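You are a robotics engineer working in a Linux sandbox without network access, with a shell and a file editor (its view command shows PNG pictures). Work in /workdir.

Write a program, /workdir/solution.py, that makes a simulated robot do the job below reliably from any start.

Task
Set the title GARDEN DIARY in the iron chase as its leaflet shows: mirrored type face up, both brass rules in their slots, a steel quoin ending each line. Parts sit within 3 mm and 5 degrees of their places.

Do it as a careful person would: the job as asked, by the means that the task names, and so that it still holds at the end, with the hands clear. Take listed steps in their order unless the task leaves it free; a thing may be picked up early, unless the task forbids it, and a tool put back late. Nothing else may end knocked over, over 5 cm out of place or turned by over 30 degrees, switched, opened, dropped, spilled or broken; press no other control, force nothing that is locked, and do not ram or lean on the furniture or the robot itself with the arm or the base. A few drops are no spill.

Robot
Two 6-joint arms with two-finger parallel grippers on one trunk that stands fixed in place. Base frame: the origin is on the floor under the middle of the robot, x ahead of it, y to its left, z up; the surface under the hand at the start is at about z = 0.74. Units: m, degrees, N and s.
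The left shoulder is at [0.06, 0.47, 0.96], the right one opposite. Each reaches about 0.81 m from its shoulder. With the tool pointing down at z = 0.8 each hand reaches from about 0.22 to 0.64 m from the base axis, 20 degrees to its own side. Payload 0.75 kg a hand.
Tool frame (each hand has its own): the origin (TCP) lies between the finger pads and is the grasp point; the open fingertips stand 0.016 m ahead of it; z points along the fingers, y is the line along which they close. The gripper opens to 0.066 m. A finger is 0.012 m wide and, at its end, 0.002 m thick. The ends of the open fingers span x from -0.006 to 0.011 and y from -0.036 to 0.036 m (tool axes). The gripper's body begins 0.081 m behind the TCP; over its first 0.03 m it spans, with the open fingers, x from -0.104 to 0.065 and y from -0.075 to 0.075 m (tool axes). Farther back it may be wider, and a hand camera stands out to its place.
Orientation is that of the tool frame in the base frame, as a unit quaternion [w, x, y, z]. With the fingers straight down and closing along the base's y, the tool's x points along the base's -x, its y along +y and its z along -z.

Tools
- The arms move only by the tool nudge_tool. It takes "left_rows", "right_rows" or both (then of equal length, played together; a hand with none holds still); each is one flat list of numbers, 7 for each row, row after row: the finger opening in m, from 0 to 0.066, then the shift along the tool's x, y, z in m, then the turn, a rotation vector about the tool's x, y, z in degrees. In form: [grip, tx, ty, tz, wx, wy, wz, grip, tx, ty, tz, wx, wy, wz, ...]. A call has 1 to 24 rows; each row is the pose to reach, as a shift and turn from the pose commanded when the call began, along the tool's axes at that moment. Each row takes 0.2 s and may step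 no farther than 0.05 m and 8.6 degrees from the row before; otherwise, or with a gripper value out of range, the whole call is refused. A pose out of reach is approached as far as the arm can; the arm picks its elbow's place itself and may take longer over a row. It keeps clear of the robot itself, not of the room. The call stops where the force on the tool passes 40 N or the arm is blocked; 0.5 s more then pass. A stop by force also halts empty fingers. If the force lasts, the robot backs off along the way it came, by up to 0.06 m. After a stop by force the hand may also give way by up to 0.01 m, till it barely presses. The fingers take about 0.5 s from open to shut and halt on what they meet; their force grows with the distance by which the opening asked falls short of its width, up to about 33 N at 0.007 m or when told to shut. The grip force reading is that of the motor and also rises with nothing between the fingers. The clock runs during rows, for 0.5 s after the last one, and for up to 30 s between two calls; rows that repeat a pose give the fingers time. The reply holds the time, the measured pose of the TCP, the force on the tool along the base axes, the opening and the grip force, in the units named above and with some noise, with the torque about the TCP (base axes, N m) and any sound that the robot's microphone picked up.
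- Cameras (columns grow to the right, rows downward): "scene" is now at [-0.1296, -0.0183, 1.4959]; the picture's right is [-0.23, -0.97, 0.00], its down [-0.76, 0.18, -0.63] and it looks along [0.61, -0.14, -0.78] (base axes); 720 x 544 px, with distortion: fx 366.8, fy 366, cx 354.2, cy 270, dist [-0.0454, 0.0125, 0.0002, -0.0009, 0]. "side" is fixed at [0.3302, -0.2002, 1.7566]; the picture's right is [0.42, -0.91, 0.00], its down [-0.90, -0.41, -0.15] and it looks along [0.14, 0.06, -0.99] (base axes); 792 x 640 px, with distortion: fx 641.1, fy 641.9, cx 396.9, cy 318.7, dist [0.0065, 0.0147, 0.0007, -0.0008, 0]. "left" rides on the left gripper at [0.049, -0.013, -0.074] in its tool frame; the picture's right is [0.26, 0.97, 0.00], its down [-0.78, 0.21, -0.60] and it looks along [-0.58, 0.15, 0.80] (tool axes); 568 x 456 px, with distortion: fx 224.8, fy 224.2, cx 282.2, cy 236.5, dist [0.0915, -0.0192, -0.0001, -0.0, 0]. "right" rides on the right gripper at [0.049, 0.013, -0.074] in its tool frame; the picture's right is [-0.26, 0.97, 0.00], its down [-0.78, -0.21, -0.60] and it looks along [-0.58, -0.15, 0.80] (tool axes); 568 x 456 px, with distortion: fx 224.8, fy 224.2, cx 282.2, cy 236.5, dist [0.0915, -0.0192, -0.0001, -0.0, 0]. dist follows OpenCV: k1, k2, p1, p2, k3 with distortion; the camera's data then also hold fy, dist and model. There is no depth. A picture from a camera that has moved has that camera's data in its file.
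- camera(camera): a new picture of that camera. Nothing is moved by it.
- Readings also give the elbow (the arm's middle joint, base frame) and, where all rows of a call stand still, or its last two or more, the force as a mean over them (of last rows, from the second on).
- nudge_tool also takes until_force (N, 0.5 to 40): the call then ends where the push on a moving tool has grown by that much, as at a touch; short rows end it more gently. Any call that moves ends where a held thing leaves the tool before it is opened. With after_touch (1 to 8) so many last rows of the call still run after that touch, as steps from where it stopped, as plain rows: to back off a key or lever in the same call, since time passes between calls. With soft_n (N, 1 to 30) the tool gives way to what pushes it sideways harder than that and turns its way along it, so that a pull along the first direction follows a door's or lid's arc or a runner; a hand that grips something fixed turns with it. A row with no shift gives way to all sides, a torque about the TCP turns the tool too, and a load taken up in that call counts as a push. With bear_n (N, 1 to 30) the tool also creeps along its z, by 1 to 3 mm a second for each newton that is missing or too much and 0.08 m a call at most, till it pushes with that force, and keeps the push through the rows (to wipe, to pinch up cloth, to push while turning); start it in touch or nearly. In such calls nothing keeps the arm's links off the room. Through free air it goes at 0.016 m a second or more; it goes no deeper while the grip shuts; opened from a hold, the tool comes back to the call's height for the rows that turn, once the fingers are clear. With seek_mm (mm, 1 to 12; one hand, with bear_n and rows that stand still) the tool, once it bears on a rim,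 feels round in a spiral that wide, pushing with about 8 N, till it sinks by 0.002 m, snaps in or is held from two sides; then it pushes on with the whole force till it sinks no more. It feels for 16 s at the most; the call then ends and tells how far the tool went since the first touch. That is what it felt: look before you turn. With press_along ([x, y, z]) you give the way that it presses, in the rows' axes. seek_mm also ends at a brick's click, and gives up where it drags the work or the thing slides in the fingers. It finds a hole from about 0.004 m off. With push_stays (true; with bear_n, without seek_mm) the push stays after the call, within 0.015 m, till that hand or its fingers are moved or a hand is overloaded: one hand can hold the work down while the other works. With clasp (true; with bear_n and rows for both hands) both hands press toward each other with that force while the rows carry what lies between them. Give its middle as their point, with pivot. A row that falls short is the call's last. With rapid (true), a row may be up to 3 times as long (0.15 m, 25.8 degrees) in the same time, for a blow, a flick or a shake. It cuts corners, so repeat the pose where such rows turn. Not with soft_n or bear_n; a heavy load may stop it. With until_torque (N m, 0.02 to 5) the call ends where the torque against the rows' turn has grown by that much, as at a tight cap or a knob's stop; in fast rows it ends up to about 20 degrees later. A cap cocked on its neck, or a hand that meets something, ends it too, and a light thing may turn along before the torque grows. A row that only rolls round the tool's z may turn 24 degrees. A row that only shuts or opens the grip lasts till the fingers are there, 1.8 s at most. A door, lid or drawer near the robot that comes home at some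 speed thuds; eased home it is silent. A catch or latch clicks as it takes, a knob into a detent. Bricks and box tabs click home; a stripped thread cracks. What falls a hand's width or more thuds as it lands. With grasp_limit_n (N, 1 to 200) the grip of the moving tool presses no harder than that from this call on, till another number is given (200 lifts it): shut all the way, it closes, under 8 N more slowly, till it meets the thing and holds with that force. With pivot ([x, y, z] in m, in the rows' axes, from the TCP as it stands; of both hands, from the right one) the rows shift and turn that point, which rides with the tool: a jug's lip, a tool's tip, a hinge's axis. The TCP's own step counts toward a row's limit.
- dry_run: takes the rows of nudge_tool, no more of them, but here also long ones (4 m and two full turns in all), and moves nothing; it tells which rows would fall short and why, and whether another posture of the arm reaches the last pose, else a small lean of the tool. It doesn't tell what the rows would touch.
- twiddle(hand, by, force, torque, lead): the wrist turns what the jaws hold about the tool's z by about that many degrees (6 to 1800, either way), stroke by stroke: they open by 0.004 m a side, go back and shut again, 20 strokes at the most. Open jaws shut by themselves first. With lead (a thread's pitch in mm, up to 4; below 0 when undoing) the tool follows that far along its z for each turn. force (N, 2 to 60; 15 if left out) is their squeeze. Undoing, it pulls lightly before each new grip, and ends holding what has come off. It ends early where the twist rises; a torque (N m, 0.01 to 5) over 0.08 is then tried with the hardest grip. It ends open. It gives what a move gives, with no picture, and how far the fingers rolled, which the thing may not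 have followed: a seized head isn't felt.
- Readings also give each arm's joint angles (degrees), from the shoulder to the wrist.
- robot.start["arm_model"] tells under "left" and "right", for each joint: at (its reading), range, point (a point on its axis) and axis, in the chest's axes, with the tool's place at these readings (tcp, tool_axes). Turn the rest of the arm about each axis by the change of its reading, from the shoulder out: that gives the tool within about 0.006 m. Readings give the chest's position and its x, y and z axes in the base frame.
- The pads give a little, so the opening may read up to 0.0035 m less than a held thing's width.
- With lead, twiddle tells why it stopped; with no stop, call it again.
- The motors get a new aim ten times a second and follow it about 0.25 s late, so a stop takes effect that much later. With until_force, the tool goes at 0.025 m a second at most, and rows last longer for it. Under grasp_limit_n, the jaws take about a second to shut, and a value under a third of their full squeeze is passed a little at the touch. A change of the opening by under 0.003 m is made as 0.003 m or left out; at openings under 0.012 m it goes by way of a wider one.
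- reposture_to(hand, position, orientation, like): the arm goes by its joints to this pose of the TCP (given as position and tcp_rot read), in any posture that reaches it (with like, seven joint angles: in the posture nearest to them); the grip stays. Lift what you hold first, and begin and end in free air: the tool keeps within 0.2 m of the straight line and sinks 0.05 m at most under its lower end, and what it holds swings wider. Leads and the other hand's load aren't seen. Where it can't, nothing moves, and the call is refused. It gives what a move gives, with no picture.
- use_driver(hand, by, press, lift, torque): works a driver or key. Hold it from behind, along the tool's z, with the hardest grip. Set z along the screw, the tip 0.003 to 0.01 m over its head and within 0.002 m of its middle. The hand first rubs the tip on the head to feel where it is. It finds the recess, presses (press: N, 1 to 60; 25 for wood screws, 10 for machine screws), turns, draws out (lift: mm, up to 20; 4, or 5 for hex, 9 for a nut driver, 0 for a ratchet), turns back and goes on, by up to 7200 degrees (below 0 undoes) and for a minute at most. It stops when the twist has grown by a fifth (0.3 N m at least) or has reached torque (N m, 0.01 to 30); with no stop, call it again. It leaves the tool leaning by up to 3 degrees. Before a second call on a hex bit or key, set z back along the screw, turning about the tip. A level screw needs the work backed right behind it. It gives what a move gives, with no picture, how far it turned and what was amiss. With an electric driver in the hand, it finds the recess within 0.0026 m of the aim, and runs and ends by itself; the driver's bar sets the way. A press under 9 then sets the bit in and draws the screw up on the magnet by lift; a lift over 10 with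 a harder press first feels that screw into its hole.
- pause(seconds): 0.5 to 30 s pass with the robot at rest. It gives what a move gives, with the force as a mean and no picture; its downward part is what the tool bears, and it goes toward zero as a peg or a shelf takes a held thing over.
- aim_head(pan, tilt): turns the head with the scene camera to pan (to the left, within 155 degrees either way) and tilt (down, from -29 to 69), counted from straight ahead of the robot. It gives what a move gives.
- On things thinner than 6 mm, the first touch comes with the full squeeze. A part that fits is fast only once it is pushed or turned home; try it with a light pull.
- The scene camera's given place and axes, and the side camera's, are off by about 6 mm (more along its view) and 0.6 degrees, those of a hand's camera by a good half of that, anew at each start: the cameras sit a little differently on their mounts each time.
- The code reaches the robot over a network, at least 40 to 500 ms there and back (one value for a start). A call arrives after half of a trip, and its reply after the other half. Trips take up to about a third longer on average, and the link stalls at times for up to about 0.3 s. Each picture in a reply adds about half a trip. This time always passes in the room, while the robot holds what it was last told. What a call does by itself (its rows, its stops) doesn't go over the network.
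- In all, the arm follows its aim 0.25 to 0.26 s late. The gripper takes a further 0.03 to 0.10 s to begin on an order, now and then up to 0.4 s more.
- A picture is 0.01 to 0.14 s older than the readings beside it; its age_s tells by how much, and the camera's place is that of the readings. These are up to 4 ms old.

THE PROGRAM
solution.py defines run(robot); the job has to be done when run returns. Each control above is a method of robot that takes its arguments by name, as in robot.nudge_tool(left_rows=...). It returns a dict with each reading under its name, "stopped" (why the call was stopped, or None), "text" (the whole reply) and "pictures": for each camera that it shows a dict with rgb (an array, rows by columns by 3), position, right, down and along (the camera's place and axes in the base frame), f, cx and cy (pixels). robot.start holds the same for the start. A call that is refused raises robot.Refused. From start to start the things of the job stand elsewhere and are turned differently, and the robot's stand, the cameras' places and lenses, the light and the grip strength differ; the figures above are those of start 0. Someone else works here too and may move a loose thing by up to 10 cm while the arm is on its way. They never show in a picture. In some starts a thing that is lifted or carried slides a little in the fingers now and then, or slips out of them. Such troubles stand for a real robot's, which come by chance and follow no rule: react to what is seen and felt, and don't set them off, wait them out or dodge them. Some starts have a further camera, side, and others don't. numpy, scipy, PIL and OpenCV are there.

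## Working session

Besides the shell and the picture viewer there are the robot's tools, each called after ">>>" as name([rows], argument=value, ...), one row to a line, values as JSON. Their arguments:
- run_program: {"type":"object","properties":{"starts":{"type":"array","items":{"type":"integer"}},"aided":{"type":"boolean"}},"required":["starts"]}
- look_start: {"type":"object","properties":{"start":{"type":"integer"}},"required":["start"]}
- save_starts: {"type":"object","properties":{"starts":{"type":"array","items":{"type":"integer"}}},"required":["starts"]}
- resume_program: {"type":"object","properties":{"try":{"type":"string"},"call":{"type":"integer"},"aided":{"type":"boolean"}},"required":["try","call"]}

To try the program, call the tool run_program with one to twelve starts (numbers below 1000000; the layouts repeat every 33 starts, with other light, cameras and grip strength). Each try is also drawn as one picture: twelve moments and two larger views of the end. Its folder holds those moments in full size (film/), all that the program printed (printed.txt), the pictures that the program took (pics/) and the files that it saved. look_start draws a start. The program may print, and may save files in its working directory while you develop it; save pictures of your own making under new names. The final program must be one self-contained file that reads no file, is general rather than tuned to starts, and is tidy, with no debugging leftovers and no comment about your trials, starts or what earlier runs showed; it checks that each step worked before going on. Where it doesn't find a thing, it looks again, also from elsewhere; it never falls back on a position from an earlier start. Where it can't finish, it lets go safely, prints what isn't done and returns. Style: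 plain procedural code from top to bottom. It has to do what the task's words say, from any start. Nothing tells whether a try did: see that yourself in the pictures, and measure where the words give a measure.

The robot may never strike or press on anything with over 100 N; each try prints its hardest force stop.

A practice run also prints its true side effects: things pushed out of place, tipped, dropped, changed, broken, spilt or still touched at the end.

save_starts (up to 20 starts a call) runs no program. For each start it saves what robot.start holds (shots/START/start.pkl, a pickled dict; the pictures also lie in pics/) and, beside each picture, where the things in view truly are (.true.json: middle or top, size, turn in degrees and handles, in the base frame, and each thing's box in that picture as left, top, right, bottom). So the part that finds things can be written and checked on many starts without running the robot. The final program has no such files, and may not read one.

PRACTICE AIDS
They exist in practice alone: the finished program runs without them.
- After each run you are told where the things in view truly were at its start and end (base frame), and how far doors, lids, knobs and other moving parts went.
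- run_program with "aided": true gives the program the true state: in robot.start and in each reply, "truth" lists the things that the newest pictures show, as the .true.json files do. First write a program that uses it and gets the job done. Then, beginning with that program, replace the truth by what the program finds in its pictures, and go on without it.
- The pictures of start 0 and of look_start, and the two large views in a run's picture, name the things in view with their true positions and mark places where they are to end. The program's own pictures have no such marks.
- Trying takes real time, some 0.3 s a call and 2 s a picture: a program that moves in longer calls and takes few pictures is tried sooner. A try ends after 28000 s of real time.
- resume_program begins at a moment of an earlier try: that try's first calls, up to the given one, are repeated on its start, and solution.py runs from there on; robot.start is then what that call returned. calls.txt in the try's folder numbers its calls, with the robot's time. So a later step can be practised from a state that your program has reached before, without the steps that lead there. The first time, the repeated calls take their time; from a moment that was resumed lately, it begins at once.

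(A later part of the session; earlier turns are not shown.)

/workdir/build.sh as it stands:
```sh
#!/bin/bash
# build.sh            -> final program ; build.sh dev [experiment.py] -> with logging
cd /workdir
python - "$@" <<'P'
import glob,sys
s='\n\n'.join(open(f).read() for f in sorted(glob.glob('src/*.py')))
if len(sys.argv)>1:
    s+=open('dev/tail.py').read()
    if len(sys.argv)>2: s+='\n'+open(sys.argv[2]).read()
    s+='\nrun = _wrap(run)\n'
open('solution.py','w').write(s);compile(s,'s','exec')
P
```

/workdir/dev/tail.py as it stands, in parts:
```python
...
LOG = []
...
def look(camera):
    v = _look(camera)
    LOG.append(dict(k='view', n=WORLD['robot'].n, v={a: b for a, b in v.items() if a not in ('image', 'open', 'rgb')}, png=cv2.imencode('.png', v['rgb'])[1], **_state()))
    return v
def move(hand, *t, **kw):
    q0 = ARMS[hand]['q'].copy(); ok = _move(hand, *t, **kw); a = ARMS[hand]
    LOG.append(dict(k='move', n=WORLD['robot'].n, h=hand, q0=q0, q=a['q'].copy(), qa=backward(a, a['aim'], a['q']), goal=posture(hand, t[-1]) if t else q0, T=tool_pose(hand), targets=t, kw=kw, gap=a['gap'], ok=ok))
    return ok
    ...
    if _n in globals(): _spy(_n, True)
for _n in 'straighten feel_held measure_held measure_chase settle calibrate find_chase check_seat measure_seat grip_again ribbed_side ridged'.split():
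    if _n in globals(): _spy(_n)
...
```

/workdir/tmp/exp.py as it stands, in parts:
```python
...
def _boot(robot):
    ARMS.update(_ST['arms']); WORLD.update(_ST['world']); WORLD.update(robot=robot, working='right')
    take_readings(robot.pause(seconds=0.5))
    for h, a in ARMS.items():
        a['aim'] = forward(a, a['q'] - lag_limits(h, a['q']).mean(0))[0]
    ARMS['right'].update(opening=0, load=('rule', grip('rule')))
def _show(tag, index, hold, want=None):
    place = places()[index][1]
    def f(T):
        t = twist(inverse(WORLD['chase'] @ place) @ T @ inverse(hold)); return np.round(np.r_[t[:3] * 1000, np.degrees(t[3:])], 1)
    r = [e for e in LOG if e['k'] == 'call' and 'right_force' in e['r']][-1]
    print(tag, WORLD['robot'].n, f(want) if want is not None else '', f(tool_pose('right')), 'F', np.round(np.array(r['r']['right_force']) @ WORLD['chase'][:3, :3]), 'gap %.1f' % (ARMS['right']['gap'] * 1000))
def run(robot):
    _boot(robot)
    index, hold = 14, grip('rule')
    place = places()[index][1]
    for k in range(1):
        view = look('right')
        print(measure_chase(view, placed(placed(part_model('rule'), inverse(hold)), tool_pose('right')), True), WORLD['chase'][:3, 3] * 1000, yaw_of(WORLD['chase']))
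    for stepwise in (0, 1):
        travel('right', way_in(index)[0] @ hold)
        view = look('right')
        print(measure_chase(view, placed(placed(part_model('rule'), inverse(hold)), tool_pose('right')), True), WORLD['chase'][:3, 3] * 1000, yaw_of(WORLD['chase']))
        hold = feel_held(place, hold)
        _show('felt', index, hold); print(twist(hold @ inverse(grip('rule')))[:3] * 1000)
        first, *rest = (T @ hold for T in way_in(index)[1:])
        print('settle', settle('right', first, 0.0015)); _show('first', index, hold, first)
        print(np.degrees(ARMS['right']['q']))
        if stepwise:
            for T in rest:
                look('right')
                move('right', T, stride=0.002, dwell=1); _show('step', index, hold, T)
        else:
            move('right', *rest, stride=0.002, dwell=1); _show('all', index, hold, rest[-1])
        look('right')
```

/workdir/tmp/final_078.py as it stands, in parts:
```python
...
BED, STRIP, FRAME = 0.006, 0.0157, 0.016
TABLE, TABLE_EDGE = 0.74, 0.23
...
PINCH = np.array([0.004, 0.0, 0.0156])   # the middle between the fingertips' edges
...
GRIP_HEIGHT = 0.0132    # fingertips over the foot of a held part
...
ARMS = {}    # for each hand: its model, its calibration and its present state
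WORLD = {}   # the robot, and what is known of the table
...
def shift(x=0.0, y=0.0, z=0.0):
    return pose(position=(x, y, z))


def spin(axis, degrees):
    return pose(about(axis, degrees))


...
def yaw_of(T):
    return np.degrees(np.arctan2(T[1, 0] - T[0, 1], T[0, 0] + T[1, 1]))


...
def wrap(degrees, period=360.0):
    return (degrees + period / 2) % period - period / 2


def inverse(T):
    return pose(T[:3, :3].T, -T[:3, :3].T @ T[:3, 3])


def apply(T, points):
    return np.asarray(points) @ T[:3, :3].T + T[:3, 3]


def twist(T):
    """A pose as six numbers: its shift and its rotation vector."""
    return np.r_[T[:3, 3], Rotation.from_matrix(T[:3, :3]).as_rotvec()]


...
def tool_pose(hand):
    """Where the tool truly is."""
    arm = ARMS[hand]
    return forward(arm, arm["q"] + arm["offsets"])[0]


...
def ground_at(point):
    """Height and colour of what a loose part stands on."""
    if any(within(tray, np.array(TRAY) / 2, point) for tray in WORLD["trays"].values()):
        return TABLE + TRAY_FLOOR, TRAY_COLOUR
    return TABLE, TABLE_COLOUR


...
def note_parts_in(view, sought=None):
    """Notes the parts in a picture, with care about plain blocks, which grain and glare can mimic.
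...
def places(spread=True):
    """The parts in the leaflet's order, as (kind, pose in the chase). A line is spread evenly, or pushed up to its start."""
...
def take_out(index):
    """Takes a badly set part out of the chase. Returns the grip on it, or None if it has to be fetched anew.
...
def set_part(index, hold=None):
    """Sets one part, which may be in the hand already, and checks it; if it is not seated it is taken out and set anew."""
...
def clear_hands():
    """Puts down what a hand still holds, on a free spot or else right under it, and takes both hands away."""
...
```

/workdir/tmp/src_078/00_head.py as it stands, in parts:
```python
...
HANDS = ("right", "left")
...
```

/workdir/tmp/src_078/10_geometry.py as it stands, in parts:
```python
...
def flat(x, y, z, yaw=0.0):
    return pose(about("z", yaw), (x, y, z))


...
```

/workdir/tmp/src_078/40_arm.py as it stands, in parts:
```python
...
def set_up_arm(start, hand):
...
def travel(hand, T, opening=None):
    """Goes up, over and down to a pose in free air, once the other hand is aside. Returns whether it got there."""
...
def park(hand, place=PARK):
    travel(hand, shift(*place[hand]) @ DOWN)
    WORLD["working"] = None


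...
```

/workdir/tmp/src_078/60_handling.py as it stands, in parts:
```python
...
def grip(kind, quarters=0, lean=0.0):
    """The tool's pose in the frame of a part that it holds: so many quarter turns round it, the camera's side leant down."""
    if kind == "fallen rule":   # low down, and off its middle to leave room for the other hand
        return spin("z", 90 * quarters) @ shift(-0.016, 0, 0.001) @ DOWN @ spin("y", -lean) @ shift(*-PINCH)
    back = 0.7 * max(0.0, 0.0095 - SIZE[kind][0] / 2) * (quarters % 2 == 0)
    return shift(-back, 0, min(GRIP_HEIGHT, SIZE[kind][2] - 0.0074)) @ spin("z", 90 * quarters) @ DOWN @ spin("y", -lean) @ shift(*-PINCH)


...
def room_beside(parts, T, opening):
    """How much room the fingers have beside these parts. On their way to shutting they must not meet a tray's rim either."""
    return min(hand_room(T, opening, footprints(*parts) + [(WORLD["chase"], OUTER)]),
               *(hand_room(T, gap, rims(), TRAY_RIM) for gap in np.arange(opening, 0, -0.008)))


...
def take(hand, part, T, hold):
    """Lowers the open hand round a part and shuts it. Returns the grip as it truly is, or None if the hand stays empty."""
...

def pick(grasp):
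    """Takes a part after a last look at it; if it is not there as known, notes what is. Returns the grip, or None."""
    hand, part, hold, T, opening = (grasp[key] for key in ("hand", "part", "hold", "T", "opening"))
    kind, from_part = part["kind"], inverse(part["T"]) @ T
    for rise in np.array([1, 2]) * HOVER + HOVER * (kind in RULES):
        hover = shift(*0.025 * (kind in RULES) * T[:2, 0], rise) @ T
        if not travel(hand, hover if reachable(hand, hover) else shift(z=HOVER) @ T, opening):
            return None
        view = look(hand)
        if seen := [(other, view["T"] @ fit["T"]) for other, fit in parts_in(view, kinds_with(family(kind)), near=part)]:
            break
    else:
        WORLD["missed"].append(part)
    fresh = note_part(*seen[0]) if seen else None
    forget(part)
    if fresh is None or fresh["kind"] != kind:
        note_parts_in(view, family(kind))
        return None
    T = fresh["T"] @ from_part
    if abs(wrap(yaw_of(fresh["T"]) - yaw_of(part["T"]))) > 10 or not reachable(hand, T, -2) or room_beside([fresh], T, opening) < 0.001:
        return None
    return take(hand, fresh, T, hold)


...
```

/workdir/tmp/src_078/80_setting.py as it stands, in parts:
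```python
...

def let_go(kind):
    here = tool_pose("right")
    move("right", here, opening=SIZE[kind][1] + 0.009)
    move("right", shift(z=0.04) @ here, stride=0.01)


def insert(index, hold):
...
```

```bash
cd /workdir && export OPENBLAS_NUM_THREADS=1 && python - <<'E'
p='src/60_handling.py';s=open(p).read()
s=s.replace('''def pick(grasp):
''','''def feel_table(part, T):
    """The plain grasp T of a rule, whose height shows badly in a picture, once the open fingertips have felt the table beside it."""
    low = shift(z=-GRIP_HEIGHT - 0.005) @ T
    if ground_at(T[:3, 3])[0] > TABLE or room_beside([part], low, ARMS["right"]["opening"]) < 0.001:
        return T
    move("right", shift(z=0.024) @ T)
    move("right", low, stride=0.003, dwell=1)
    return shift(z=tool_pose("right")[2, 3] + GRIP_HEIGHT - T[2, 3]) @ T


def pick(grasp):
''')
old='''    return take(hand, fresh, T, hold)
'''
assert s.count(old)==1
s=s.replace(old,'''    return take(hand, fresh, feel_table(fresh, T) if kind == "rule" and grasp["plain"] else T, hold)
''')
open(p,'w').write(s)
p='src/80_setting.py';s=open(p).read()
old='''            let_go(kind)
            return True
    return False
'''
assert s.count(old)==1
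s=s.replace(old,'''            let_go(kind)
            return True
        if apply(hold, PINCH)[2] < FRAME - BED - 0.002:   # gripped so low that the fingertips land before it is home
            return False
    return False
''')
open(p,'w').write(s)
p='dev/tail.py';s=open(p).read()
s=s.replace("'straighten feel_held","'feel_table straighten feel_held");open(p,'w').write(s)
E
grep -n '"plain"\|plain=' src/*.py | cut -c1-170
python - <<'E'
s=open('/workdir/tmp/step_body.py').read();s=s[:s.index('def run(')]
s+='''
def run(robot):
    global feel_table, feel_held, let_go
    _boot(robot); ARMS['right'].update(opening=ARMS['right']['gap'], load=None)
    ft, fh, lg = feel_table, feel_held, let_go
    def F(): return np.round([e for e in LOG if e['k'] == 'call' and 'right_force' in e['r']][-1]['r']['right_force'])
    def feel_table(part, T):
        U = ft(part, T); print('table', robot.n, 'part', part['T'][:3, 3] * 1000, 'dz %.1f' % ((U - T)[2, 3] * 1000), 'slid', (tool_pose('right') - T)[:2, 3] * 1000, F()); return U
    def feel_held(place, hold):
        h = fh(place, hold); WORLD['h'] = h; print('frame', robot.n, 'tip %.1f' % (apply(h, PINCH)[2] * 1000), F()); return h
    def let_go(kind):
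        _show('home', 14, WORLD['h']); lg(kind)
    note_parts_in(look('right'), 'rule')
    print([(p['kind'], p['T'][:3, 3], yaw_of(p['T'])) for p in WORLD['loose']])
    for p in WORLD['loose']:
        if p['kind'] == 'rule' and abs(wrap(yaw_of(p['T']) - yaw_of(tool_pose('right') @ inverse(grip('rule'))))) > 90: p['T'] = p['T'] @ spin('z', 180)
    for k in range(2):
        set_part(14)
        print('set', robot.n, twist(inverse(places()[14][1]) @ WORLD['set'][14])[:3] * 1000)
        if k == 0: take_out(14)
    clear_hands()
'''
open('/workdir/tmp/ft_body.py','w').write(s)
E
cat tmp/st505.py tmp/ft_body.py > tmp/exp.py && ./build.sh dev tmp/exp.py
```

```text
src/60_handling.py:72:                    return dict(hand=hand, part=part, hold=hold, T=T, opening=opening, plain=cost == -100)
src/60_handling.py:121:    return take(hand, fresh, feel_table(fresh, T) if kind == "rule" and grasp["plain"] else T, hold)
src/90_run.py:36:        elif hold is not None and grasp["plain"] and family(taken) == kind:
```

>>> resume_program(try="080_start505", call=357)

```text
start 505: the program ran to its end; ended at 943 s after 55 calls; force stops 1, the hardest at 50 N; side effects: none; picture: runs/086_start505/film.png
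truly, at the start (base frame, m): iron chase middle [0.529, -0.101, 0.748], turned -82.0 degrees; letter g type middle [0.574, 0.155, 0.756], turned -96.0 degrees; letter a type middle [0.467, -0.285, 0.756], turned -109.0 degrees; letter r type middle [0.64, 0.1, 0.756], turned -98.0 degrees; letter d type middle [0.521, -0.353, 0.756], turned -97.0 degrees; letter e type middle [0.507, 0.211, 0.756], turned -88.0 degrees; letter n type middle [0.388, -0.322, 0.756], turned -104.0 degrees; leaf ornament middle [0.376, -0.375, 0.756], turned -110.0 degrees; letter d type middle [0.505, 0.103, 0.756], turned -92.0 degrees; letter i type middle [0.533, -0.3, 0.756], turned -99.0 degrees; letter a type middle [0.575, 0.209, 0.756], turned -90.0 degrees; letter r type middle [0.442, -0.39, 0.756], turned -105.0 degrees; letter y type middle [0.506, 0.157, 0.756], turned -91.0 degrees; leaf ornament middle [0.454, -0.338, 0.756], turned -105.0 degrees; brass rule middle [0.452, -0.444, 0.756], turned -13.0 degrees; steel quoin middle [0.572, 0.101, 0.755], turned -96.0 degrees
truly, at the end (base frame, m): iron chase middle [0.368, -0.111, 0.748], turned -85.0 degrees; letter g type middle [0.401, -0.178, 0.758], turned -85.0 degrees; letter a type middle [0.398, -0.152, 0.758], turned -85.0 degrees; letter r type middle [0.34, -0.105, 0.758], turned -85.0 degrees; letter d type middle [0.395, -0.107, 0.758], turned -85.0 degrees; letter e type middle [0.393, -0.087, 0.758], turned -85.0 degrees; letter n type middle [0.391, -0.064, 0.758], turned -86.0 degrees; leaf ornament middle [0.347, -0.186, 0.758], turned -85.0 degrees; letter d type middle [0.345, -0.166, 0.758], turned -85.0 degrees; letter i type middle [0.344, -0.148, 0.758], turned -85.0 degrees; letter a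 type middle [0.342, -0.128, 0.758], turned -85.0 degrees; letter r type middle [0.397, -0.129, 0.758], turned -85.0 degrees; letter y type middle [0.338, -0.084, 0.758], turned -85.0 degrees; leaf ornament middle [0.337, -0.064, 0.758], turned -85.0 degrees; brass rule middle [0.43, -0.105, 0.758], turned -85.0 degrees; steel quoin middle [0.572, 0.101, 0.755], turned -96.0 degrees
[('rule', array([0.33, 0.03, 0.74]), np.float64(-2.0657056525730564))]
table 6 part [332.06  28.79 737.05] dz 8.2 slid [-1.91  0.09] [ -8. -14.  21.]
frame 15 tip 10.7 [-4. -8. 20.]
home 20  [ 0.2  0.3 -0.2  0.   0.1  0.2] F [ 7. -3.  3.] gap 7.6
set 24 [-0.59  0.    0.  ]
STOPPED 36 stopped in row 15 (right hand): the force on the tool passed its limit at 50 N (the readings are from after th
table 36 part [ 273.38 -344.01  738.85] dz 3.2 slid [ 0.99 -0.09] [-2. -1.  5.]
frame 44 tip 13.6 [-3. -5. 22.]
home 49  [ 0.7  0.2 -0.1 -0.2 -0.3  0. ] F [ 8. -6.  5.] gap 7.6
set 53 [-0.5  0.   0. ]
calls 55 pics 8 real 126 cpu 4
```

```bash
cd /workdir && export OPENBLAS_NUM_THREADS=1 && python - <<'E'
p='src/60_handling.py';s=open(p).read()
a=s.index('    low = shift(z=-GRIP_HEIGHT - 0.005) @ T');b=s.index('    return shift(z=tool_pose("right")[2, 3] + GRIP_HEIGHT')
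s=s[:a]+'''    steps = [shift(z=-depth) @ T for depth in np.linspace(0.005, 0.0175, 6)]
    if ground_at(T[:3, 3])[0] > TABLE or room_beside([part], steps[-1], ARMS["right"]["opening"]) < 0.001:
        return T
    move("right", shift(z=0.024) @ T)
    for step in steps:
        before = tool_pose("right")[2, 3]
        if not move("right", step, stride=0.003, dwell=1) or before - tool_pose("right")[2, 3] < 0.001:
            break
'''+s[b:]
open(p,'w').write(s)
p='tmp/ft_body.py';s=open(p).read()
s=s.replace("U = ft(part, T); print(","n0 = robot.n; U = ft(part, T); print(' steps', [round(float((e['T'] - T)[2, 3]) * 1000, 1) for e in LOG if e['k'] == 'move' and e['n'] > n0], [round(float(np.linalg.norm(e['r']['right_force']))) for e in LOG if e['k'] == 'call' and e['n'] > n0]); print(")
open(p,'w').write(s)
E
cat tmp/st505.py tmp/ft_body.py > tmp/exp.py && ./build.sh dev tmp/exp.py
```

```text
(no output)
```

>>> resume_program(try="080_start505", call=357)

```text
start 505: the program ran to its end; ended at 951 s after 61 calls; force stops 0; side effects: none; picture: runs/087_start505/film.png
truly, at the start (base frame, m): iron chase middle [0.529, -0.101, 0.748], turned -82.0 degrees; letter g type middle [0.574, 0.155, 0.756], turned -96.0 degrees; letter a type middle [0.467, -0.285, 0.756], turned -109.0 degrees; letter r type middle [0.64, 0.1, 0.756], turned -98.0 degrees; letter d type middle [0.521, -0.353, 0.756], turned -97.0 degrees; letter e type middle [0.507, 0.211, 0.756], turned -88.0 degrees; letter n type middle [0.388, -0.322, 0.756], turned -104.0 degrees; leaf ornament middle [0.376, -0.375, 0.756], turned -110.0 degrees; letter d type middle [0.505, 0.103, 0.756], turned -92.0 degrees; letter i type middle [0.533, -0.3, 0.756],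 turned -99.0 degrees; letter a type middle [0.575, 0.209, 0.756], turned -90.0 degrees; letter r type middle [0.442, -0.39, 0.756], turned -105.0 degrees; letter y type middle [0.506, 0.157, 0.756], turned -91.0 degrees; leaf ornament middle [0.454, -0.338, 0.756], turned -105.0 degrees; brass rule middle [0.452, -0.444, 0.756], turned -13.0 degrees; steel quoin middle [0.572, 0.101, 0.755], turned -96.0 degrees
truly, at the end (base frame, m): iron chase middle [0.368, -0.111, 0.748], turned -85.0 degrees; letter g type middle [0.401, -0.178, 0.758], turned -85.0 degrees; letter a type middle [0.398, -0.152, 0.758], turned -85.0 degrees; letter r type middle [0.34, -0.105, 0.758], turned -85.0 degrees; letter d type middle [0.395, -0.107, 0.758], turned -85.0 degrees; letter e type middle [0.393, -0.087, 0.758], turned -85.0 degrees; letter n type middle [0.391, -0.064, 0.758], turned -86.0 degrees; leaf ornament middle [0.347, -0.187, 0.758], turned -85.0 degrees; letter d type middle [0.345, -0.167, 0.758], turned -85.0 degrees; letter i type middle [0.344, -0.149, 0.758], turned -85.0 degrees; letter a type middle [0.342, -0.128, 0.758], turned -85.0 degrees; letter r type middle [0.397, -0.129, 0.758], turned -85.0 degrees; letter y type middle [0.338, -0.084, 0.758], turned -85.0 degrees; leaf ornament middle [0.337, -0.064, 0.758], turned -85.0 degrees; brass rule middle [0.43, -0.105, 0.758], turned -85.0 degrees; steel quoin middle [0.572, 0.101, 0.755], turned -96.0 degrees
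[('rule', array([0.33, 0.03, 0.74]), np.float64(-2.0723734378438152))]
 steps [25.3, -5.1, -5.3] [12, 10, 13]
table 7 part [331.71  28.79 737.49] dz 7.9 slid [ 0.4  -0.56] [ -5. -10.   6.]
frame 16 tip 10.7 [-3. -4. 20.]
home 24  [ 0.3  0.9  0.5  0.2 -0.2  0.2] F [ 8. -5.  3.] gap 7.6
set 28 [-0.29  0.    0.  ]
 steps [24.8, -4.9, -8.0, -10.0, -10.3] [3, 3, 3, 7, 32]
table 43 part [ 274.72 -340.22  738.91] dz 2.9 slid [1.08 0.45] [-6. -5. 31.]
frame 50 tip 12.4 [-4. -6. 22.]
home 55  [ 0.3  0.3 -0.1 -0.2 -0.2  0.2] F [ 6. -6.  3.] gap 7.6
set 59 [-0.38  0.    0.  ]
calls 61 pics 8 real 131 cpu 4
```

```bash
cd /workdir && cat > tmp/exp.py <<'E'
def run(robot):
    WORLD.update(robot=robot, working=None, trays={}, loose=[], missed=[], set={}, wall=-0.7)
    for hand in HANDS: set_up_arm(robot.start, hand)
    for hand in HANDS: park(hand)
    for x, y, yaw in ((0.275, -0.345, -90), (0.31, -0.13, -90), (0.27, 0.0, 90), (0.33, 0.03, 0)):
        T = flat(x, y, 0.80, yaw) @ grip('rule')
        travel('right', shift(0.02, 0, 0.06) @ T)
        move('right', shift(z=0.024) @ T)
        out = []
        for depth in np.linspace(0.005, 0.017, 9):
            move('right', shift(z=-depth) @ T, stride=0.003, dwell=1); out.append((tool_pose('right') - T)[2, 3] * 1000)
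        print(round(out[0] + 5, 1), -np.diff(out).round(1))
E
./build.sh dev tmp/exp.py
```

```text
(no output)
```

>>> run_program(starts=[484,487,492,496,500,503])

```text
start 484: the program ran to its end; ended at 78 s after 47 calls; force stops 0; side effects: none; picture: runs/088_start484/film.png
truly, at the start (base frame, m): iron chase middle [0.625, -0.153, 0.748], turned 101.0 degrees; letter g type middle [0.511, 0.096, 0.756], turned -83.0 degrees; letter a type middle [0.541, -0.317, 0.756], turned -98.0 degrees; letter r type middle [0.588, 0.058, 0.756], turned -85.0 degrees; letter d type middle [0.607, -0.374, 0.756], turned -87.0 degrees; letter e type middle [0.433, 0.135, 0.756], turned -74.0 degrees; letter n type middle [0.471, -0.369, 0.756], turned -94.0 degrees; leaf ornament middle [0.469, -0.423, 0.756], turned -99.0 degrees; letter d type middle [0.455, 0.03, 0.756], turned -78.0 degrees; letter i type middle [0.609, -0.32, 0.756], turned -88.0 degrees; letter a type middle [0.499, 0.149, 0.756], turned -76.0 degrees; letter r type middle [0.537, -0.425, 0.756], turned -94.0 degrees; letter y type middle [0.444, 0.082, 0.756], turned -78.0 degrees; leaf ornament middle [0.539, -0.371, 0.756], turned -94.0 degrees; brass rule middle [0.557, -0.476, 0.756], turned -2.0 degrees; steel quoin middle [0.522, 0.044, 0.755], turned -82.0 degrees
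truly, at the end (base frame, m): iron chase middle [0.625, -0.153, 0.748], turned 101.0 degrees; letter g type middle [0.511, 0.096, 0.756], turned -83.0 degrees; letter a type middle [0.541, -0.317, 0.756], turned -98.0 degrees; letter r type middle [0.588, 0.058, 0.756], turned -85.0 degrees; letter d type middle [0.607, -0.374, 0.756], turned -87.0 degrees; letter e type middle [0.433, 0.135, 0.756], turned -74.0 degrees; letter n type middle [0.471, -0.369, 0.756], turned -94.0 degrees; leaf ornament middle [0.469, -0.423, 0.756], turned -99.0 degrees; letter d type middle [0.455, 0.03, 0.756], turned -78.0 degrees; letter i type middle [0.609, -0.32, 0.756], turned -88.0 degrees; letter a type middle [0.499, 0.149, 0.756], turned -76.0 degrees; letter r type middle [0.537, -0.425, 0.756], turned -94.0 degrees; letter y type middle [0.444, 0.082, 0.756], turned -78.0 degrees; leaf ornament middle [0.539, -0.371, 0.756], turned -94.0 degrees; brass rule middle [0.557, -0.476, 0.756], turned -2.0 degrees; steel quoin middle [0.522, 0.044, 0.755], turned -82.0 degrees
0.2 [2.1 2.  0.4 3.  0.  2.2 1.1 1.6]
1.1 [1.4 1.1 1.7 0.9 2.2 0.9 1.3 1.3]
0.5 [2.7 0.2 0.2 4.7 0.1 0.2 2.3 1.4]
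-2.0 [ 3.  -1.2 -0.6  2.5  3.4 -0.   0.   4.7]
calls 47 pics 0 real 56 cpu 1

start 487: the program ran to its end; ended at 91 s after 47 calls; force stops 0; side effects: none; picture: runs/088_start487/film.png
truly, at the start (base frame, m): iron chase middle [0.585, -0.084, 0.748], turned -3.0 degrees; letter g type middle [0.508, 0.14, 0.756], turned -75.0 degrees; letter a type middle [0.542, -0.247, 0.756], turned -93.0 degrees; letter r type middle [0.59, 0.111, 0.756], turned -77.0 degrees; letter d type middle [0.613, -0.297, 0.756], turned -82.0 degrees; letter e type middle [0.426, 0.168, 0.756], turned -67.0 degrees; letter n type middle [0.477, -0.304, 0.756], turned -88.0 degrees; leaf ornament middle [0.48, -0.358, 0.756], turned -94.0 degrees; letter d type middle [0.461, 0.066, 0.756], turned -71.0 degrees; letter i type middle [0.61, -0.243, 0.756], turned -83.0 degrees; letter a type middle [0.49, 0.191, 0.756], turned -69.0 degrees; letter r type middle [0.548, -0.355, 0.756], turned -89.0 degrees; letter y type middle [0.443, 0.117, 0.756], turned -71.0 degrees; leaf ornament middle [0.545, -0.301, 0.756], turned -89.0 degrees; brass rule middle [0.572, -0.403, 0.756], turned 3.0 degrees; steel quoin middle [0.525, 0.089, 0.755], turned -75.0 degrees
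truly, at the end (base frame, m): iron chase middle [0.585, -0.084, 0.748], turned -3.0 degrees; letter g type middle [0.508, 0.14, 0.756], turned -75.0 degrees; letter a type middle [0.542, -0.247, 0.756], turned -93.0 degrees; letter r type middle [0.59, 0.111, 0.756], turned -77.0 degrees; letter d type middle [0.613, -0.297, 0.756], turned -82.0 degrees; letter e type middle [0.426, 0.168, 0.756], turned -67.0 degrees; letter n type middle [0.477, -0.304, 0.756], turned -88.0 degrees; leaf ornament middle [0.48, -0.358, 0.756], turned -94.0 degrees; letter d type middle [0.461, 0.066, 0.756], turned -71.0 degrees; letter i type middle [0.61, -0.243, 0.756], turned -83.0 degrees; letter a type middle [0.49, 0.191, 0.756], turned -69.0 degrees; letter r type middle [0.548, -0.355, 0.756], turned -89.0 degrees; letter y type middle [0.443, 0.117, 0.756], turned -71.0 degrees; leaf ornament middle [0.545, -0.301, 0.756], turned -89.0 degrees; brass rule middle [0.572, -0.403, 0.756], turned 3.0 degrees; steel quoin middle [0.525, 0.089, 0.755], turned -75.0 degrees
1.8 [1.8 1.5 1.9 1.3 1.8 1.2 0.8 2.2]
0.6 [1.2 1.9 1.2 1.8 0.9 2.3 1.  2.2]
-0.0 [1.8 0.5 4.  0.1 0.1 3.5 0.2 0.8]
-2.0 [-0.7 -0.2 -0.3  2.3  0.3  9.4 -0.3 -0.7]
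calls 47 pics 0 real 61 cpu 1

start 492: the program ran to its end; ended at 87 s after 47 calls; force stops 0; side effects: none; picture: runs/088_start492/film.png
truly, at the start (base frame, m): iron chase middle [0.504, -0.097, 0.748], turned 15.0 degrees; letter g type middle [0.447, 0.122, 0.756], turned -98.0 degrees; letter a type middle [0.491, -0.319, 0.756], turned -75.0 degrees; letter r type middle [0.511, 0.064, 0.756], turned -100.0 degrees; letter d type middle [0.573, -0.346, 0.756], turned -64.0 degrees; letter e type middle [0.382, 0.181, 0.756], turned -90.0 degrees; letter n type middle [0.446, -0.394, 0.756], turned -70.0 degrees; leaf ornament middle [0.465, -0.444, 0.756], turned -76.0 degrees; letter d type middle [0.376, 0.073, 0.756], turned -94.0 degrees; letter i type middle [0.554, -0.295, 0.756], turned -65.0 degrees; letter a type middle [0.45, 0.176, 0.756], turned -92.0 degrees; letter r type middle [0.529, -0.42, 0.756], turned -71.0 degrees; letter y type middle [0.379, 0.127, 0.756], turned -94.0 degrees; leaf ornament middle [0.51, -0.37, 0.756], turned -71.0 degrees; brass rule middle [0.567, -0.459, 0.756], turned 21.0 degrees; steel quoin middle [0.443, 0.069, 0.755], turned -98.0 degrees
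truly, at the end (base frame, m): iron chase middle [0.504, -0.097, 0.748], turned 15.0 degrees; letter g type middle [0.447, 0.122, 0.756], turned -98.0 degrees; letter a type middle [0.491, -0.319, 0.756], turned -75.0 degrees; letter r type middle [0.511, 0.064, 0.756], turned -100.0 degrees; letter d type middle [0.573, -0.346, 0.756], turned -64.0 degrees; letter e type middle [0.382, 0.181, 0.756], turned -90.0 degrees; letter n type middle [0.446, -0.394, 0.756], turned -70.0 degrees; leaf ornament middle [0.465, -0.444, 0.756], turned -76.0 degrees; letter d type middle [0.376, 0.073, 0.756], turned -94.0 degrees; letter i type middle [0.554, -0.295, 0.756], turned -65.0 degrees; letter a type middle [0.45, 0.176, 0.756], turned -92.0 degrees; letter r type middle [0.529, -0.42, 0.756], turned -71.0 degrees; letter y type middle [0.379, 0.127, 0.756], turned -94.0 degrees; leaf ornament middle [0.51, -0.37, 0.756], turned -71.0 degrees; brass rule middle [0.567, -0.459, 0.756], turned 21.0 degrees; steel quoin middle [0.443, 0.069, 0.755], turned -98.0 degrees
1.1 [1.4 2.2 0.8 1.1 1.5 1.6 1.8 1.4]
0.6 [2.1 1.1 1.4 1.3 2.4 2.2 0.4 1.3]
0.5 [1.6 0.3 2.8 2.3 0.3 3.1 0.6 2.2]
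0.4 [ 2.1  1.9  0.7  5.6 -2.2 -0.   7.8 -7.6]
calls 47 pics 0 real 62 cpu 1

start 496: the program ran to its end; ended at 78 s after 47 calls; force stops 0; side effects: none; picture: runs/088_start496/film.png
truly, at the start (base frame, m): iron chase middle [0.564, -0.157, 0.748], turned 4.0 degrees; letter g type middle [0.543, 0.108, 0.756], turned -95.0 degrees; letter a type middle [0.534, -0.334, 0.756], turned -95.0 degrees; letter r type middle [0.61, 0.053, 0.756], turned -97.0 degrees; letter d type middle [0.603, -0.387, 0.756], turned -84.0 degrees; letter e type middle [0.475, 0.163, 0.756], turned -87.0 degrees; letter n type middle [0.467, -0.389, 0.756], turned -90.0 degrees; leaf ornament middle [0.468, -0.443, 0.756], turned -96.0 degrees; letter d type middle [0.474, 0.055, 0.756], turned -91.0 degrees; letter i type middle [0.602, -0.333, 0.756], turned -85.0 degrees; letter a type middle [0.543, 0.162, 0.756], turned -89.0 degrees; letter r type middle [0.536, -0.442, 0.756], turned -91.0 degrees; letter y type middle [0.475, 0.109, 0.756], turned -90.0 degrees; leaf ornament middle [0.535, -0.388, 0.756], turned -91.0 degrees; brass rule middle [0.558, -0.492, 0.756], turned 1.0 degrees; steel quoin middle [0.542, 0.054, 0.755], turned -95.0 degrees
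truly, at the end (base frame, m): iron chase middle [0.564, -0.157, 0.748], turned 4.0 degrees; letter g type middle [0.543, 0.108, 0.756], turned -95.0 degrees; letter a type middle [0.534, -0.334, 0.756], turned -95.0 degrees; letter r type middle [0.61, 0.053, 0.756], turned -97.0 degrees; letter d type middle [0.603, -0.387, 0.756], turned -84.0 degrees; letter e type middle [0.475, 0.163, 0.756], turned -87.0 degrees; letter n type middle [0.467, -0.389, 0.756], turned -90.0 degrees; leaf ornament middle [0.468, -0.443, 0.756], turned -96.0 degrees; letter d type middle [0.474, 0.055, 0.756], turned -91.0 degrees; letter i type middle [0.602, -0.333, 0.756], turned -85.0 degrees; letter a type middle [0.543, 0.162, 0.756], turned -89.0 degrees; letter r type middle [0.536, -0.442, 0.756], turned -91.0 degrees; letter y type middle [0.475, 0.109, 0.756], turned -90.0 degrees; leaf ornament middle [0.535, -0.388, 0.756], turned -91.0 degrees; brass rule middle [0.558, -0.492, 0.756], turned 1.0 degrees; steel quoin middle [0.542, 0.054, 0.755], turned -95.0 degrees
1.2 [2.3 2.2 0.9 2.2 0.8 1.2 1.9 1. ]
-0.2 [2.2 0.5 3.2 0.1 2.2 1.1 0.6 1.8]
0.1 [ 1.9  0.2  3.2  1.4 -0.1  1.2  4.2  2.3]
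-0.8 [0.7 0.3 3.7 2.  1.1 1.  0.5 2.2]
calls 47 pics 0 real 51 cpu 1

start 500: the program ran to its end; ended at 74 s after 47 calls; force stops 0; side effects: none; picture: runs/088_start500/film.png
truly, at the start (base frame, m): iron chase middle [0.521, -0.163, 0.748], turned -91.0 degrees; letter g type middle [0.447, 0.08, 0.756], turned -76.0 degrees; letter a type middle [0.393, -0.344, 0.756], turned -88.0 degrees; letter r type middle [0.529, 0.051, 0.756], turned -78.0 degrees; letter d type middle [0.467, -0.389, 0.756], turned -77.0 degrees; letter e type middle [0.365, 0.109, 0.756], turned -67.0 degrees; letter n type middle [0.333, -0.406, 0.756], turned -84.0 degrees; leaf ornament middle [0.339, -0.46, 0.756], turned -89.0 degrees; letter d type middle [0.4, 0.007, 0.756], turned -71.0 degrees; letter i type middle [0.461, -0.336, 0.756], turned -78.0 degrees; letter a type middle [0.429, 0.131, 0.756], turned -69.0 degrees; letter r type middle [0.407, -0.451, 0.756], turned -84.0 degrees; letter y type middle [0.383, 0.058, 0.756], turned -71.0 degrees; leaf ornament middle [0.4, -0.398, 0.756], turned -84.0 degrees; brass rule middle [0.435, -0.498, 0.756], turned 7.0 degrees; steel quoin middle [0.465, 0.029, 0.755], turned -75.0 degrees
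truly, at the end (base frame, m): iron chase middle [0.521, -0.163, 0.748], turned -91.0 degrees; letter g type middle [0.447, 0.08, 0.756], turned -76.0 degrees; letter a type middle [0.393, -0.344, 0.756], turned -88.0 degrees; letter r type middle [0.529, 0.051, 0.756], turned -78.0 degrees; letter d type middle [0.467, -0.389, 0.756], turned -77.0 degrees; letter e type middle [0.365, 0.109, 0.756], turned -67.0 degrees; letter n type middle [0.333, -0.406, 0.756], turned -84.0 degrees; leaf ornament middle [0.339, -0.46, 0.756], turned -89.0 degrees; letter d type middle [0.4, 0.007, 0.756], turned -71.0 degrees; letter i type middle [0.461, -0.336, 0.756], turned -78.0 degrees; letter a type middle [0.429, 0.131, 0.756], turned -69.0 degrees; letter r type middle [0.407, -0.451, 0.756], turned -84.0 degrees; letter y type middle [0.383, 0.058, 0.756], turned -71.0 degrees; leaf ornament middle [0.4, -0.398, 0.756], turned -84.0 degrees; brass rule middle [0.435, -0.498, 0.756], turned 7.0 degrees; steel quoin middle [0.465, 0.029, 0.755], turned -75.0 degrees
0.7 [1.1 1.9 0.8 2.3 1.4 2.5 0.6 1.2]
0.7 [1.6 1.7 1.  1.8 1.2 3.3 0.3 3.9]
-0.8 [0.3 2.5 1.9 0.2 1.8 2.5 1.3 3.2]
0.5 [ 2.5 -0.3 -0.2  0.2  0.2  7.3  2.  -0.3]
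calls 47 pics 0 real 56 cpu 1

start 503: the program ran to its end; ended at 84 s after 47 calls; force stops 0; side effects: none; picture: runs/088_start503/film.png
truly, at the start (base frame, m): iron chase middle [0.399, -0.153, 0.748], turned -179.0 degrees; letter g type middle [0.445, 0.104, 0.756], turned -96.0 degrees; letter a type middle [0.393, -0.381, 0.756], turned -71.0 degrees; letter r type middle [0.512, 0.049, 0.756], turned -98.0 degrees; letter d type middle [0.477, -0.401, 0.756], turned -60.0 degrees; letter e type middle [0.379, 0.16, 0.756], turned -88.0 degrees; letter n type middle [0.354, -0.458, 0.756], turned -66.0 degrees; leaf ornament middle [0.376, -0.507, 0.756], turned -72.0 degrees; letter d type middle [0.376, 0.052, 0.756], turned -92.0 degrees; letter i type middle [0.455, -0.352, 0.756], turned -61.0 degrees; letter a type middle [0.447, 0.158, 0.756], turned -90.0 degrees; letter r type middle [0.438, -0.479, 0.756], turned -67.0 degrees; letter y type middle [0.377, 0.106, 0.756], turned -91.0 degrees; leaf ornament middle [0.415, -0.43, 0.756], turned -67.0 degrees; brass rule middle [0.479, -0.515, 0.756], turned 25.0 degrees; steel quoin middle [0.444, 0.05, 0.755], turned -96.0 degrees
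truly, at the end (base frame, m): iron chase middle [0.399, -0.153, 0.748], turned -179.0 degrees; letter g type middle [0.445, 0.104, 0.756], turned -96.0 degrees; letter a type middle [0.393, -0.381, 0.756], turned -71.0 degrees; letter r type middle [0.512, 0.049, 0.756], turned -98.0 degrees; letter d type middle [0.477, -0.401, 0.756], turned -60.0 degrees; letter e type middle [0.379, 0.16, 0.756], turned -88.0 degrees; letter n type middle [0.354, -0.458, 0.756], turned -66.0 degrees; leaf ornament middle [0.376, -0.507, 0.756], turned -72.0 degrees; letter d type middle [0.376, 0.052, 0.756], turned -92.0 degrees; letter i type middle [0.455, -0.352, 0.756], turned -61.0 degrees; letter a type middle [0.447, 0.158, 0.756], turned -90.0 degrees; letter r type middle [0.438, -0.479, 0.756], turned -67.0 degrees; letter y type middle [0.377, 0.106, 0.756], turned -91.0 degrees; leaf ornament middle [0.415, -0.43, 0.756], turned -67.0 degrees; brass rule middle [0.479, -0.515, 0.756], turned 25.0 degrees; steel quoin middle [0.444, 0.05, 0.755], turned -96.0 degrees
1.2 [1.3 1.5 1.2 2.5 1.2 1.5 1.3 1.6]
0.7 [1.4 1.8 1.3 1.  1.4 1.8 0.6 2.7]
0.3 [2.2 2.3 0.2 0.4 3.7 1.  0.4 2.2]
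-0.8 [ 1.3 -0.5 -0.2  4.4  0.4  1.6  1.7  3.8]
calls 47 pics 0 real 54 cpu 1
```

```bash
cd /workdir && export OPENBLAS_NUM_THREADS=1 && python - <<'E'
p='src/60_handling.py';s=open(p).read()
a=s.index('def feel_table');b=s.index('def pick(grasp)')
s=s[:a]+'''def feel_table(part, T):
    """The plain grasp T of a rule, whose height shows badly in a picture, raised if the open fingertips meet the table early."""
    low = shift(z=0.002 - GRIP_HEIGHT) @ T
    if ground_at(T[:3, 3])[0] > TABLE or room_beside([part], low, ARMS["right"]["opening"]) < 0.001:
        return T
    move("right", shift(z=0.024) @ T)
    move("right", low, stride=0.003, dwell=1)
    rise = tool_pose("right")[2, 3] + GRIP_HEIGHT - T[2, 3]
    return shift(z=rise) @ T if rise > 0.0035 else T


'''+s[b:]
open(p,'w').write(s)
E
cat tmp/st500.py tmp/ft_body.py > tmp/exp.py && ./build.sh dev tmp/exp.py
```

```text
(no output)
```

>>> resume_program(try="080_start500", call=343)

```text
start 500: the program ran to its end; ended at 838 s after 57 calls; force stops 0; side effects: none; picture: runs/089_start500/film.png
truly, at the start (base frame, m): iron chase middle [0.521, -0.163, 0.748], turned -91.0 degrees; letter g type middle [0.447, 0.08, 0.756], turned -76.0 degrees; letter a type middle [0.393, -0.344, 0.756], turned -88.0 degrees; letter r type middle [0.529, 0.051, 0.756], turned -78.0 degrees; letter d type middle [0.467, -0.389, 0.756], turned -77.0 degrees; letter e type middle [0.365, 0.109, 0.756], turned -67.0 degrees; letter n type middle [0.333, -0.406, 0.756], turned -84.0 degrees; leaf ornament middle [0.339, -0.46, 0.756], turned -89.0 degrees; letter d type middle [0.4, 0.007, 0.756], turned -71.0 degrees; letter i type middle [0.461, -0.336, 0.756], turned -78.0 degrees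; letter a type middle [0.429, 0.131, 0.756], turned -69.0 degrees; letter r type middle [0.407, -0.451, 0.756], turned -84.0 degrees; letter y type middle [0.383, 0.058, 0.756], turned -71.0 degrees; leaf ornament middle [0.4, -0.398, 0.756], turned -84.0 degrees; brass rule middle [0.435, -0.498, 0.756], turned 7.0 degrees; steel quoin middle [0.465, 0.029, 0.755], turned -75.0 degrees
truly, at the end (base frame, m): iron chase middle [0.429, -0.184, 0.748], turned -96.0 degrees; letter g type middle [0.45, -0.256, 0.758], turned -95.0 degrees; letter a type middle [0.452, -0.23, 0.758], turned -95.0 degrees; letter r type middle [0.403, -0.173, 0.758], turned -95.0 degrees; letter d type middle [0.457, -0.185, 0.758], turned -95.0 degrees; letter e type middle [0.459, -0.165, 0.758], turned -95.0 degrees; letter n type middle [0.461, -0.142, 0.758], turned -96.0 degrees; leaf ornament middle [0.395, -0.255, 0.758], turned -96.0 degrees; letter d type middle [0.397, -0.235, 0.758], turned -95.0 degrees; letter i type middle [0.399, -0.217, 0.758], turned -95.0 degrees; letter a type middle [0.401, -0.197, 0.758], turned -95.0 degrees; letter r type middle [0.455, -0.207, 0.758], turned -95.0 degrees; letter y type middle [0.405, -0.152, 0.758], turned -95.0 degrees; leaf ornament middle [0.407, -0.131, 0.758], turned -96.0 degrees; brass rule middle [0.492, -0.19, 0.758], turned 84.0 degrees; steel quoin middle [0.465, 0.029, 0.755], turned -75.0 degrees
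[('rule', array([ 0.28, -0.  ,  0.74]), np.float64(-92.25268519419404))]
 steps [19.9, -7.3] [10, 19]
table 6 part [279.12  -3.12 742.  ] dz 5.9 slid [ 0.92 -0.19] [-2. -5. 18.]
frame 14 tip 11.6 [-8. -7. 24.]
home 21  [ 0.7  0.6 -0.1  0.1 -0.2  0.3] F [ 9. -6.  4.] gap 7.4
set 25 [-0.6  0.   0. ]
 steps [26.4, -8.3] [3, 17]
table 39 part [ 289.31 -224.99  739.66] dz 4.9 slid [-0.17  0.11] [-1. -2. 17.]
frame 46 tip 12.9 [-6. -6. 23.]
home 51  [ 0.1  0.3 -0.4  0.  -0.1  0.3] F [ 8. -6.  4.] gap 7.4
set 55 [0. 0. 0.]
calls 57 pics 8 real 117 cpu 5
```

```bash
cd /workdir && ./build.sh && cp solution.py tmp/final_090.py && rm -rf tmp/src_090 && cp -r src tmp/src_090 && diff tmp/final_078.py solution.py; wc -l solution.py
```

```text
1102a1103,1113
> def feel_table(part, T):
>     """The plain grasp T of a rule, whose height shows badly in a picture, raised if the open fingertips meet the table early."""
>     low = shift(z=0.002 - GRIP_HEIGHT) @ T
>     if ground_at(T[:3, 3])[0] > TABLE or room_beside([part], low, ARMS["right"]["opening"]) < 0.001:
>         return T
>     move("right", shift(z=0.024) @ T)
>     move("right", low, stride=0.003, dwell=1)
>     rise = tool_pose("right")[2, 3] + GRIP_HEIGHT - T[2, 3]
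>     return shift(z=rise) @ T if rise > 0.0035 else T
> 
> 
1124c1135
<     return take(hand, fresh, T, hold)
---
>     return take(hand, fresh, feel_table(fresh, T) if kind == "rule" and grasp["plain"] else T, hold)
1523a1535,1536
>         if apply(hold, PINCH)[2] < FRAME - BED - 0.002:   # gripped so low that the fingertips land before it is home
>             return False
1877 solution.py
```

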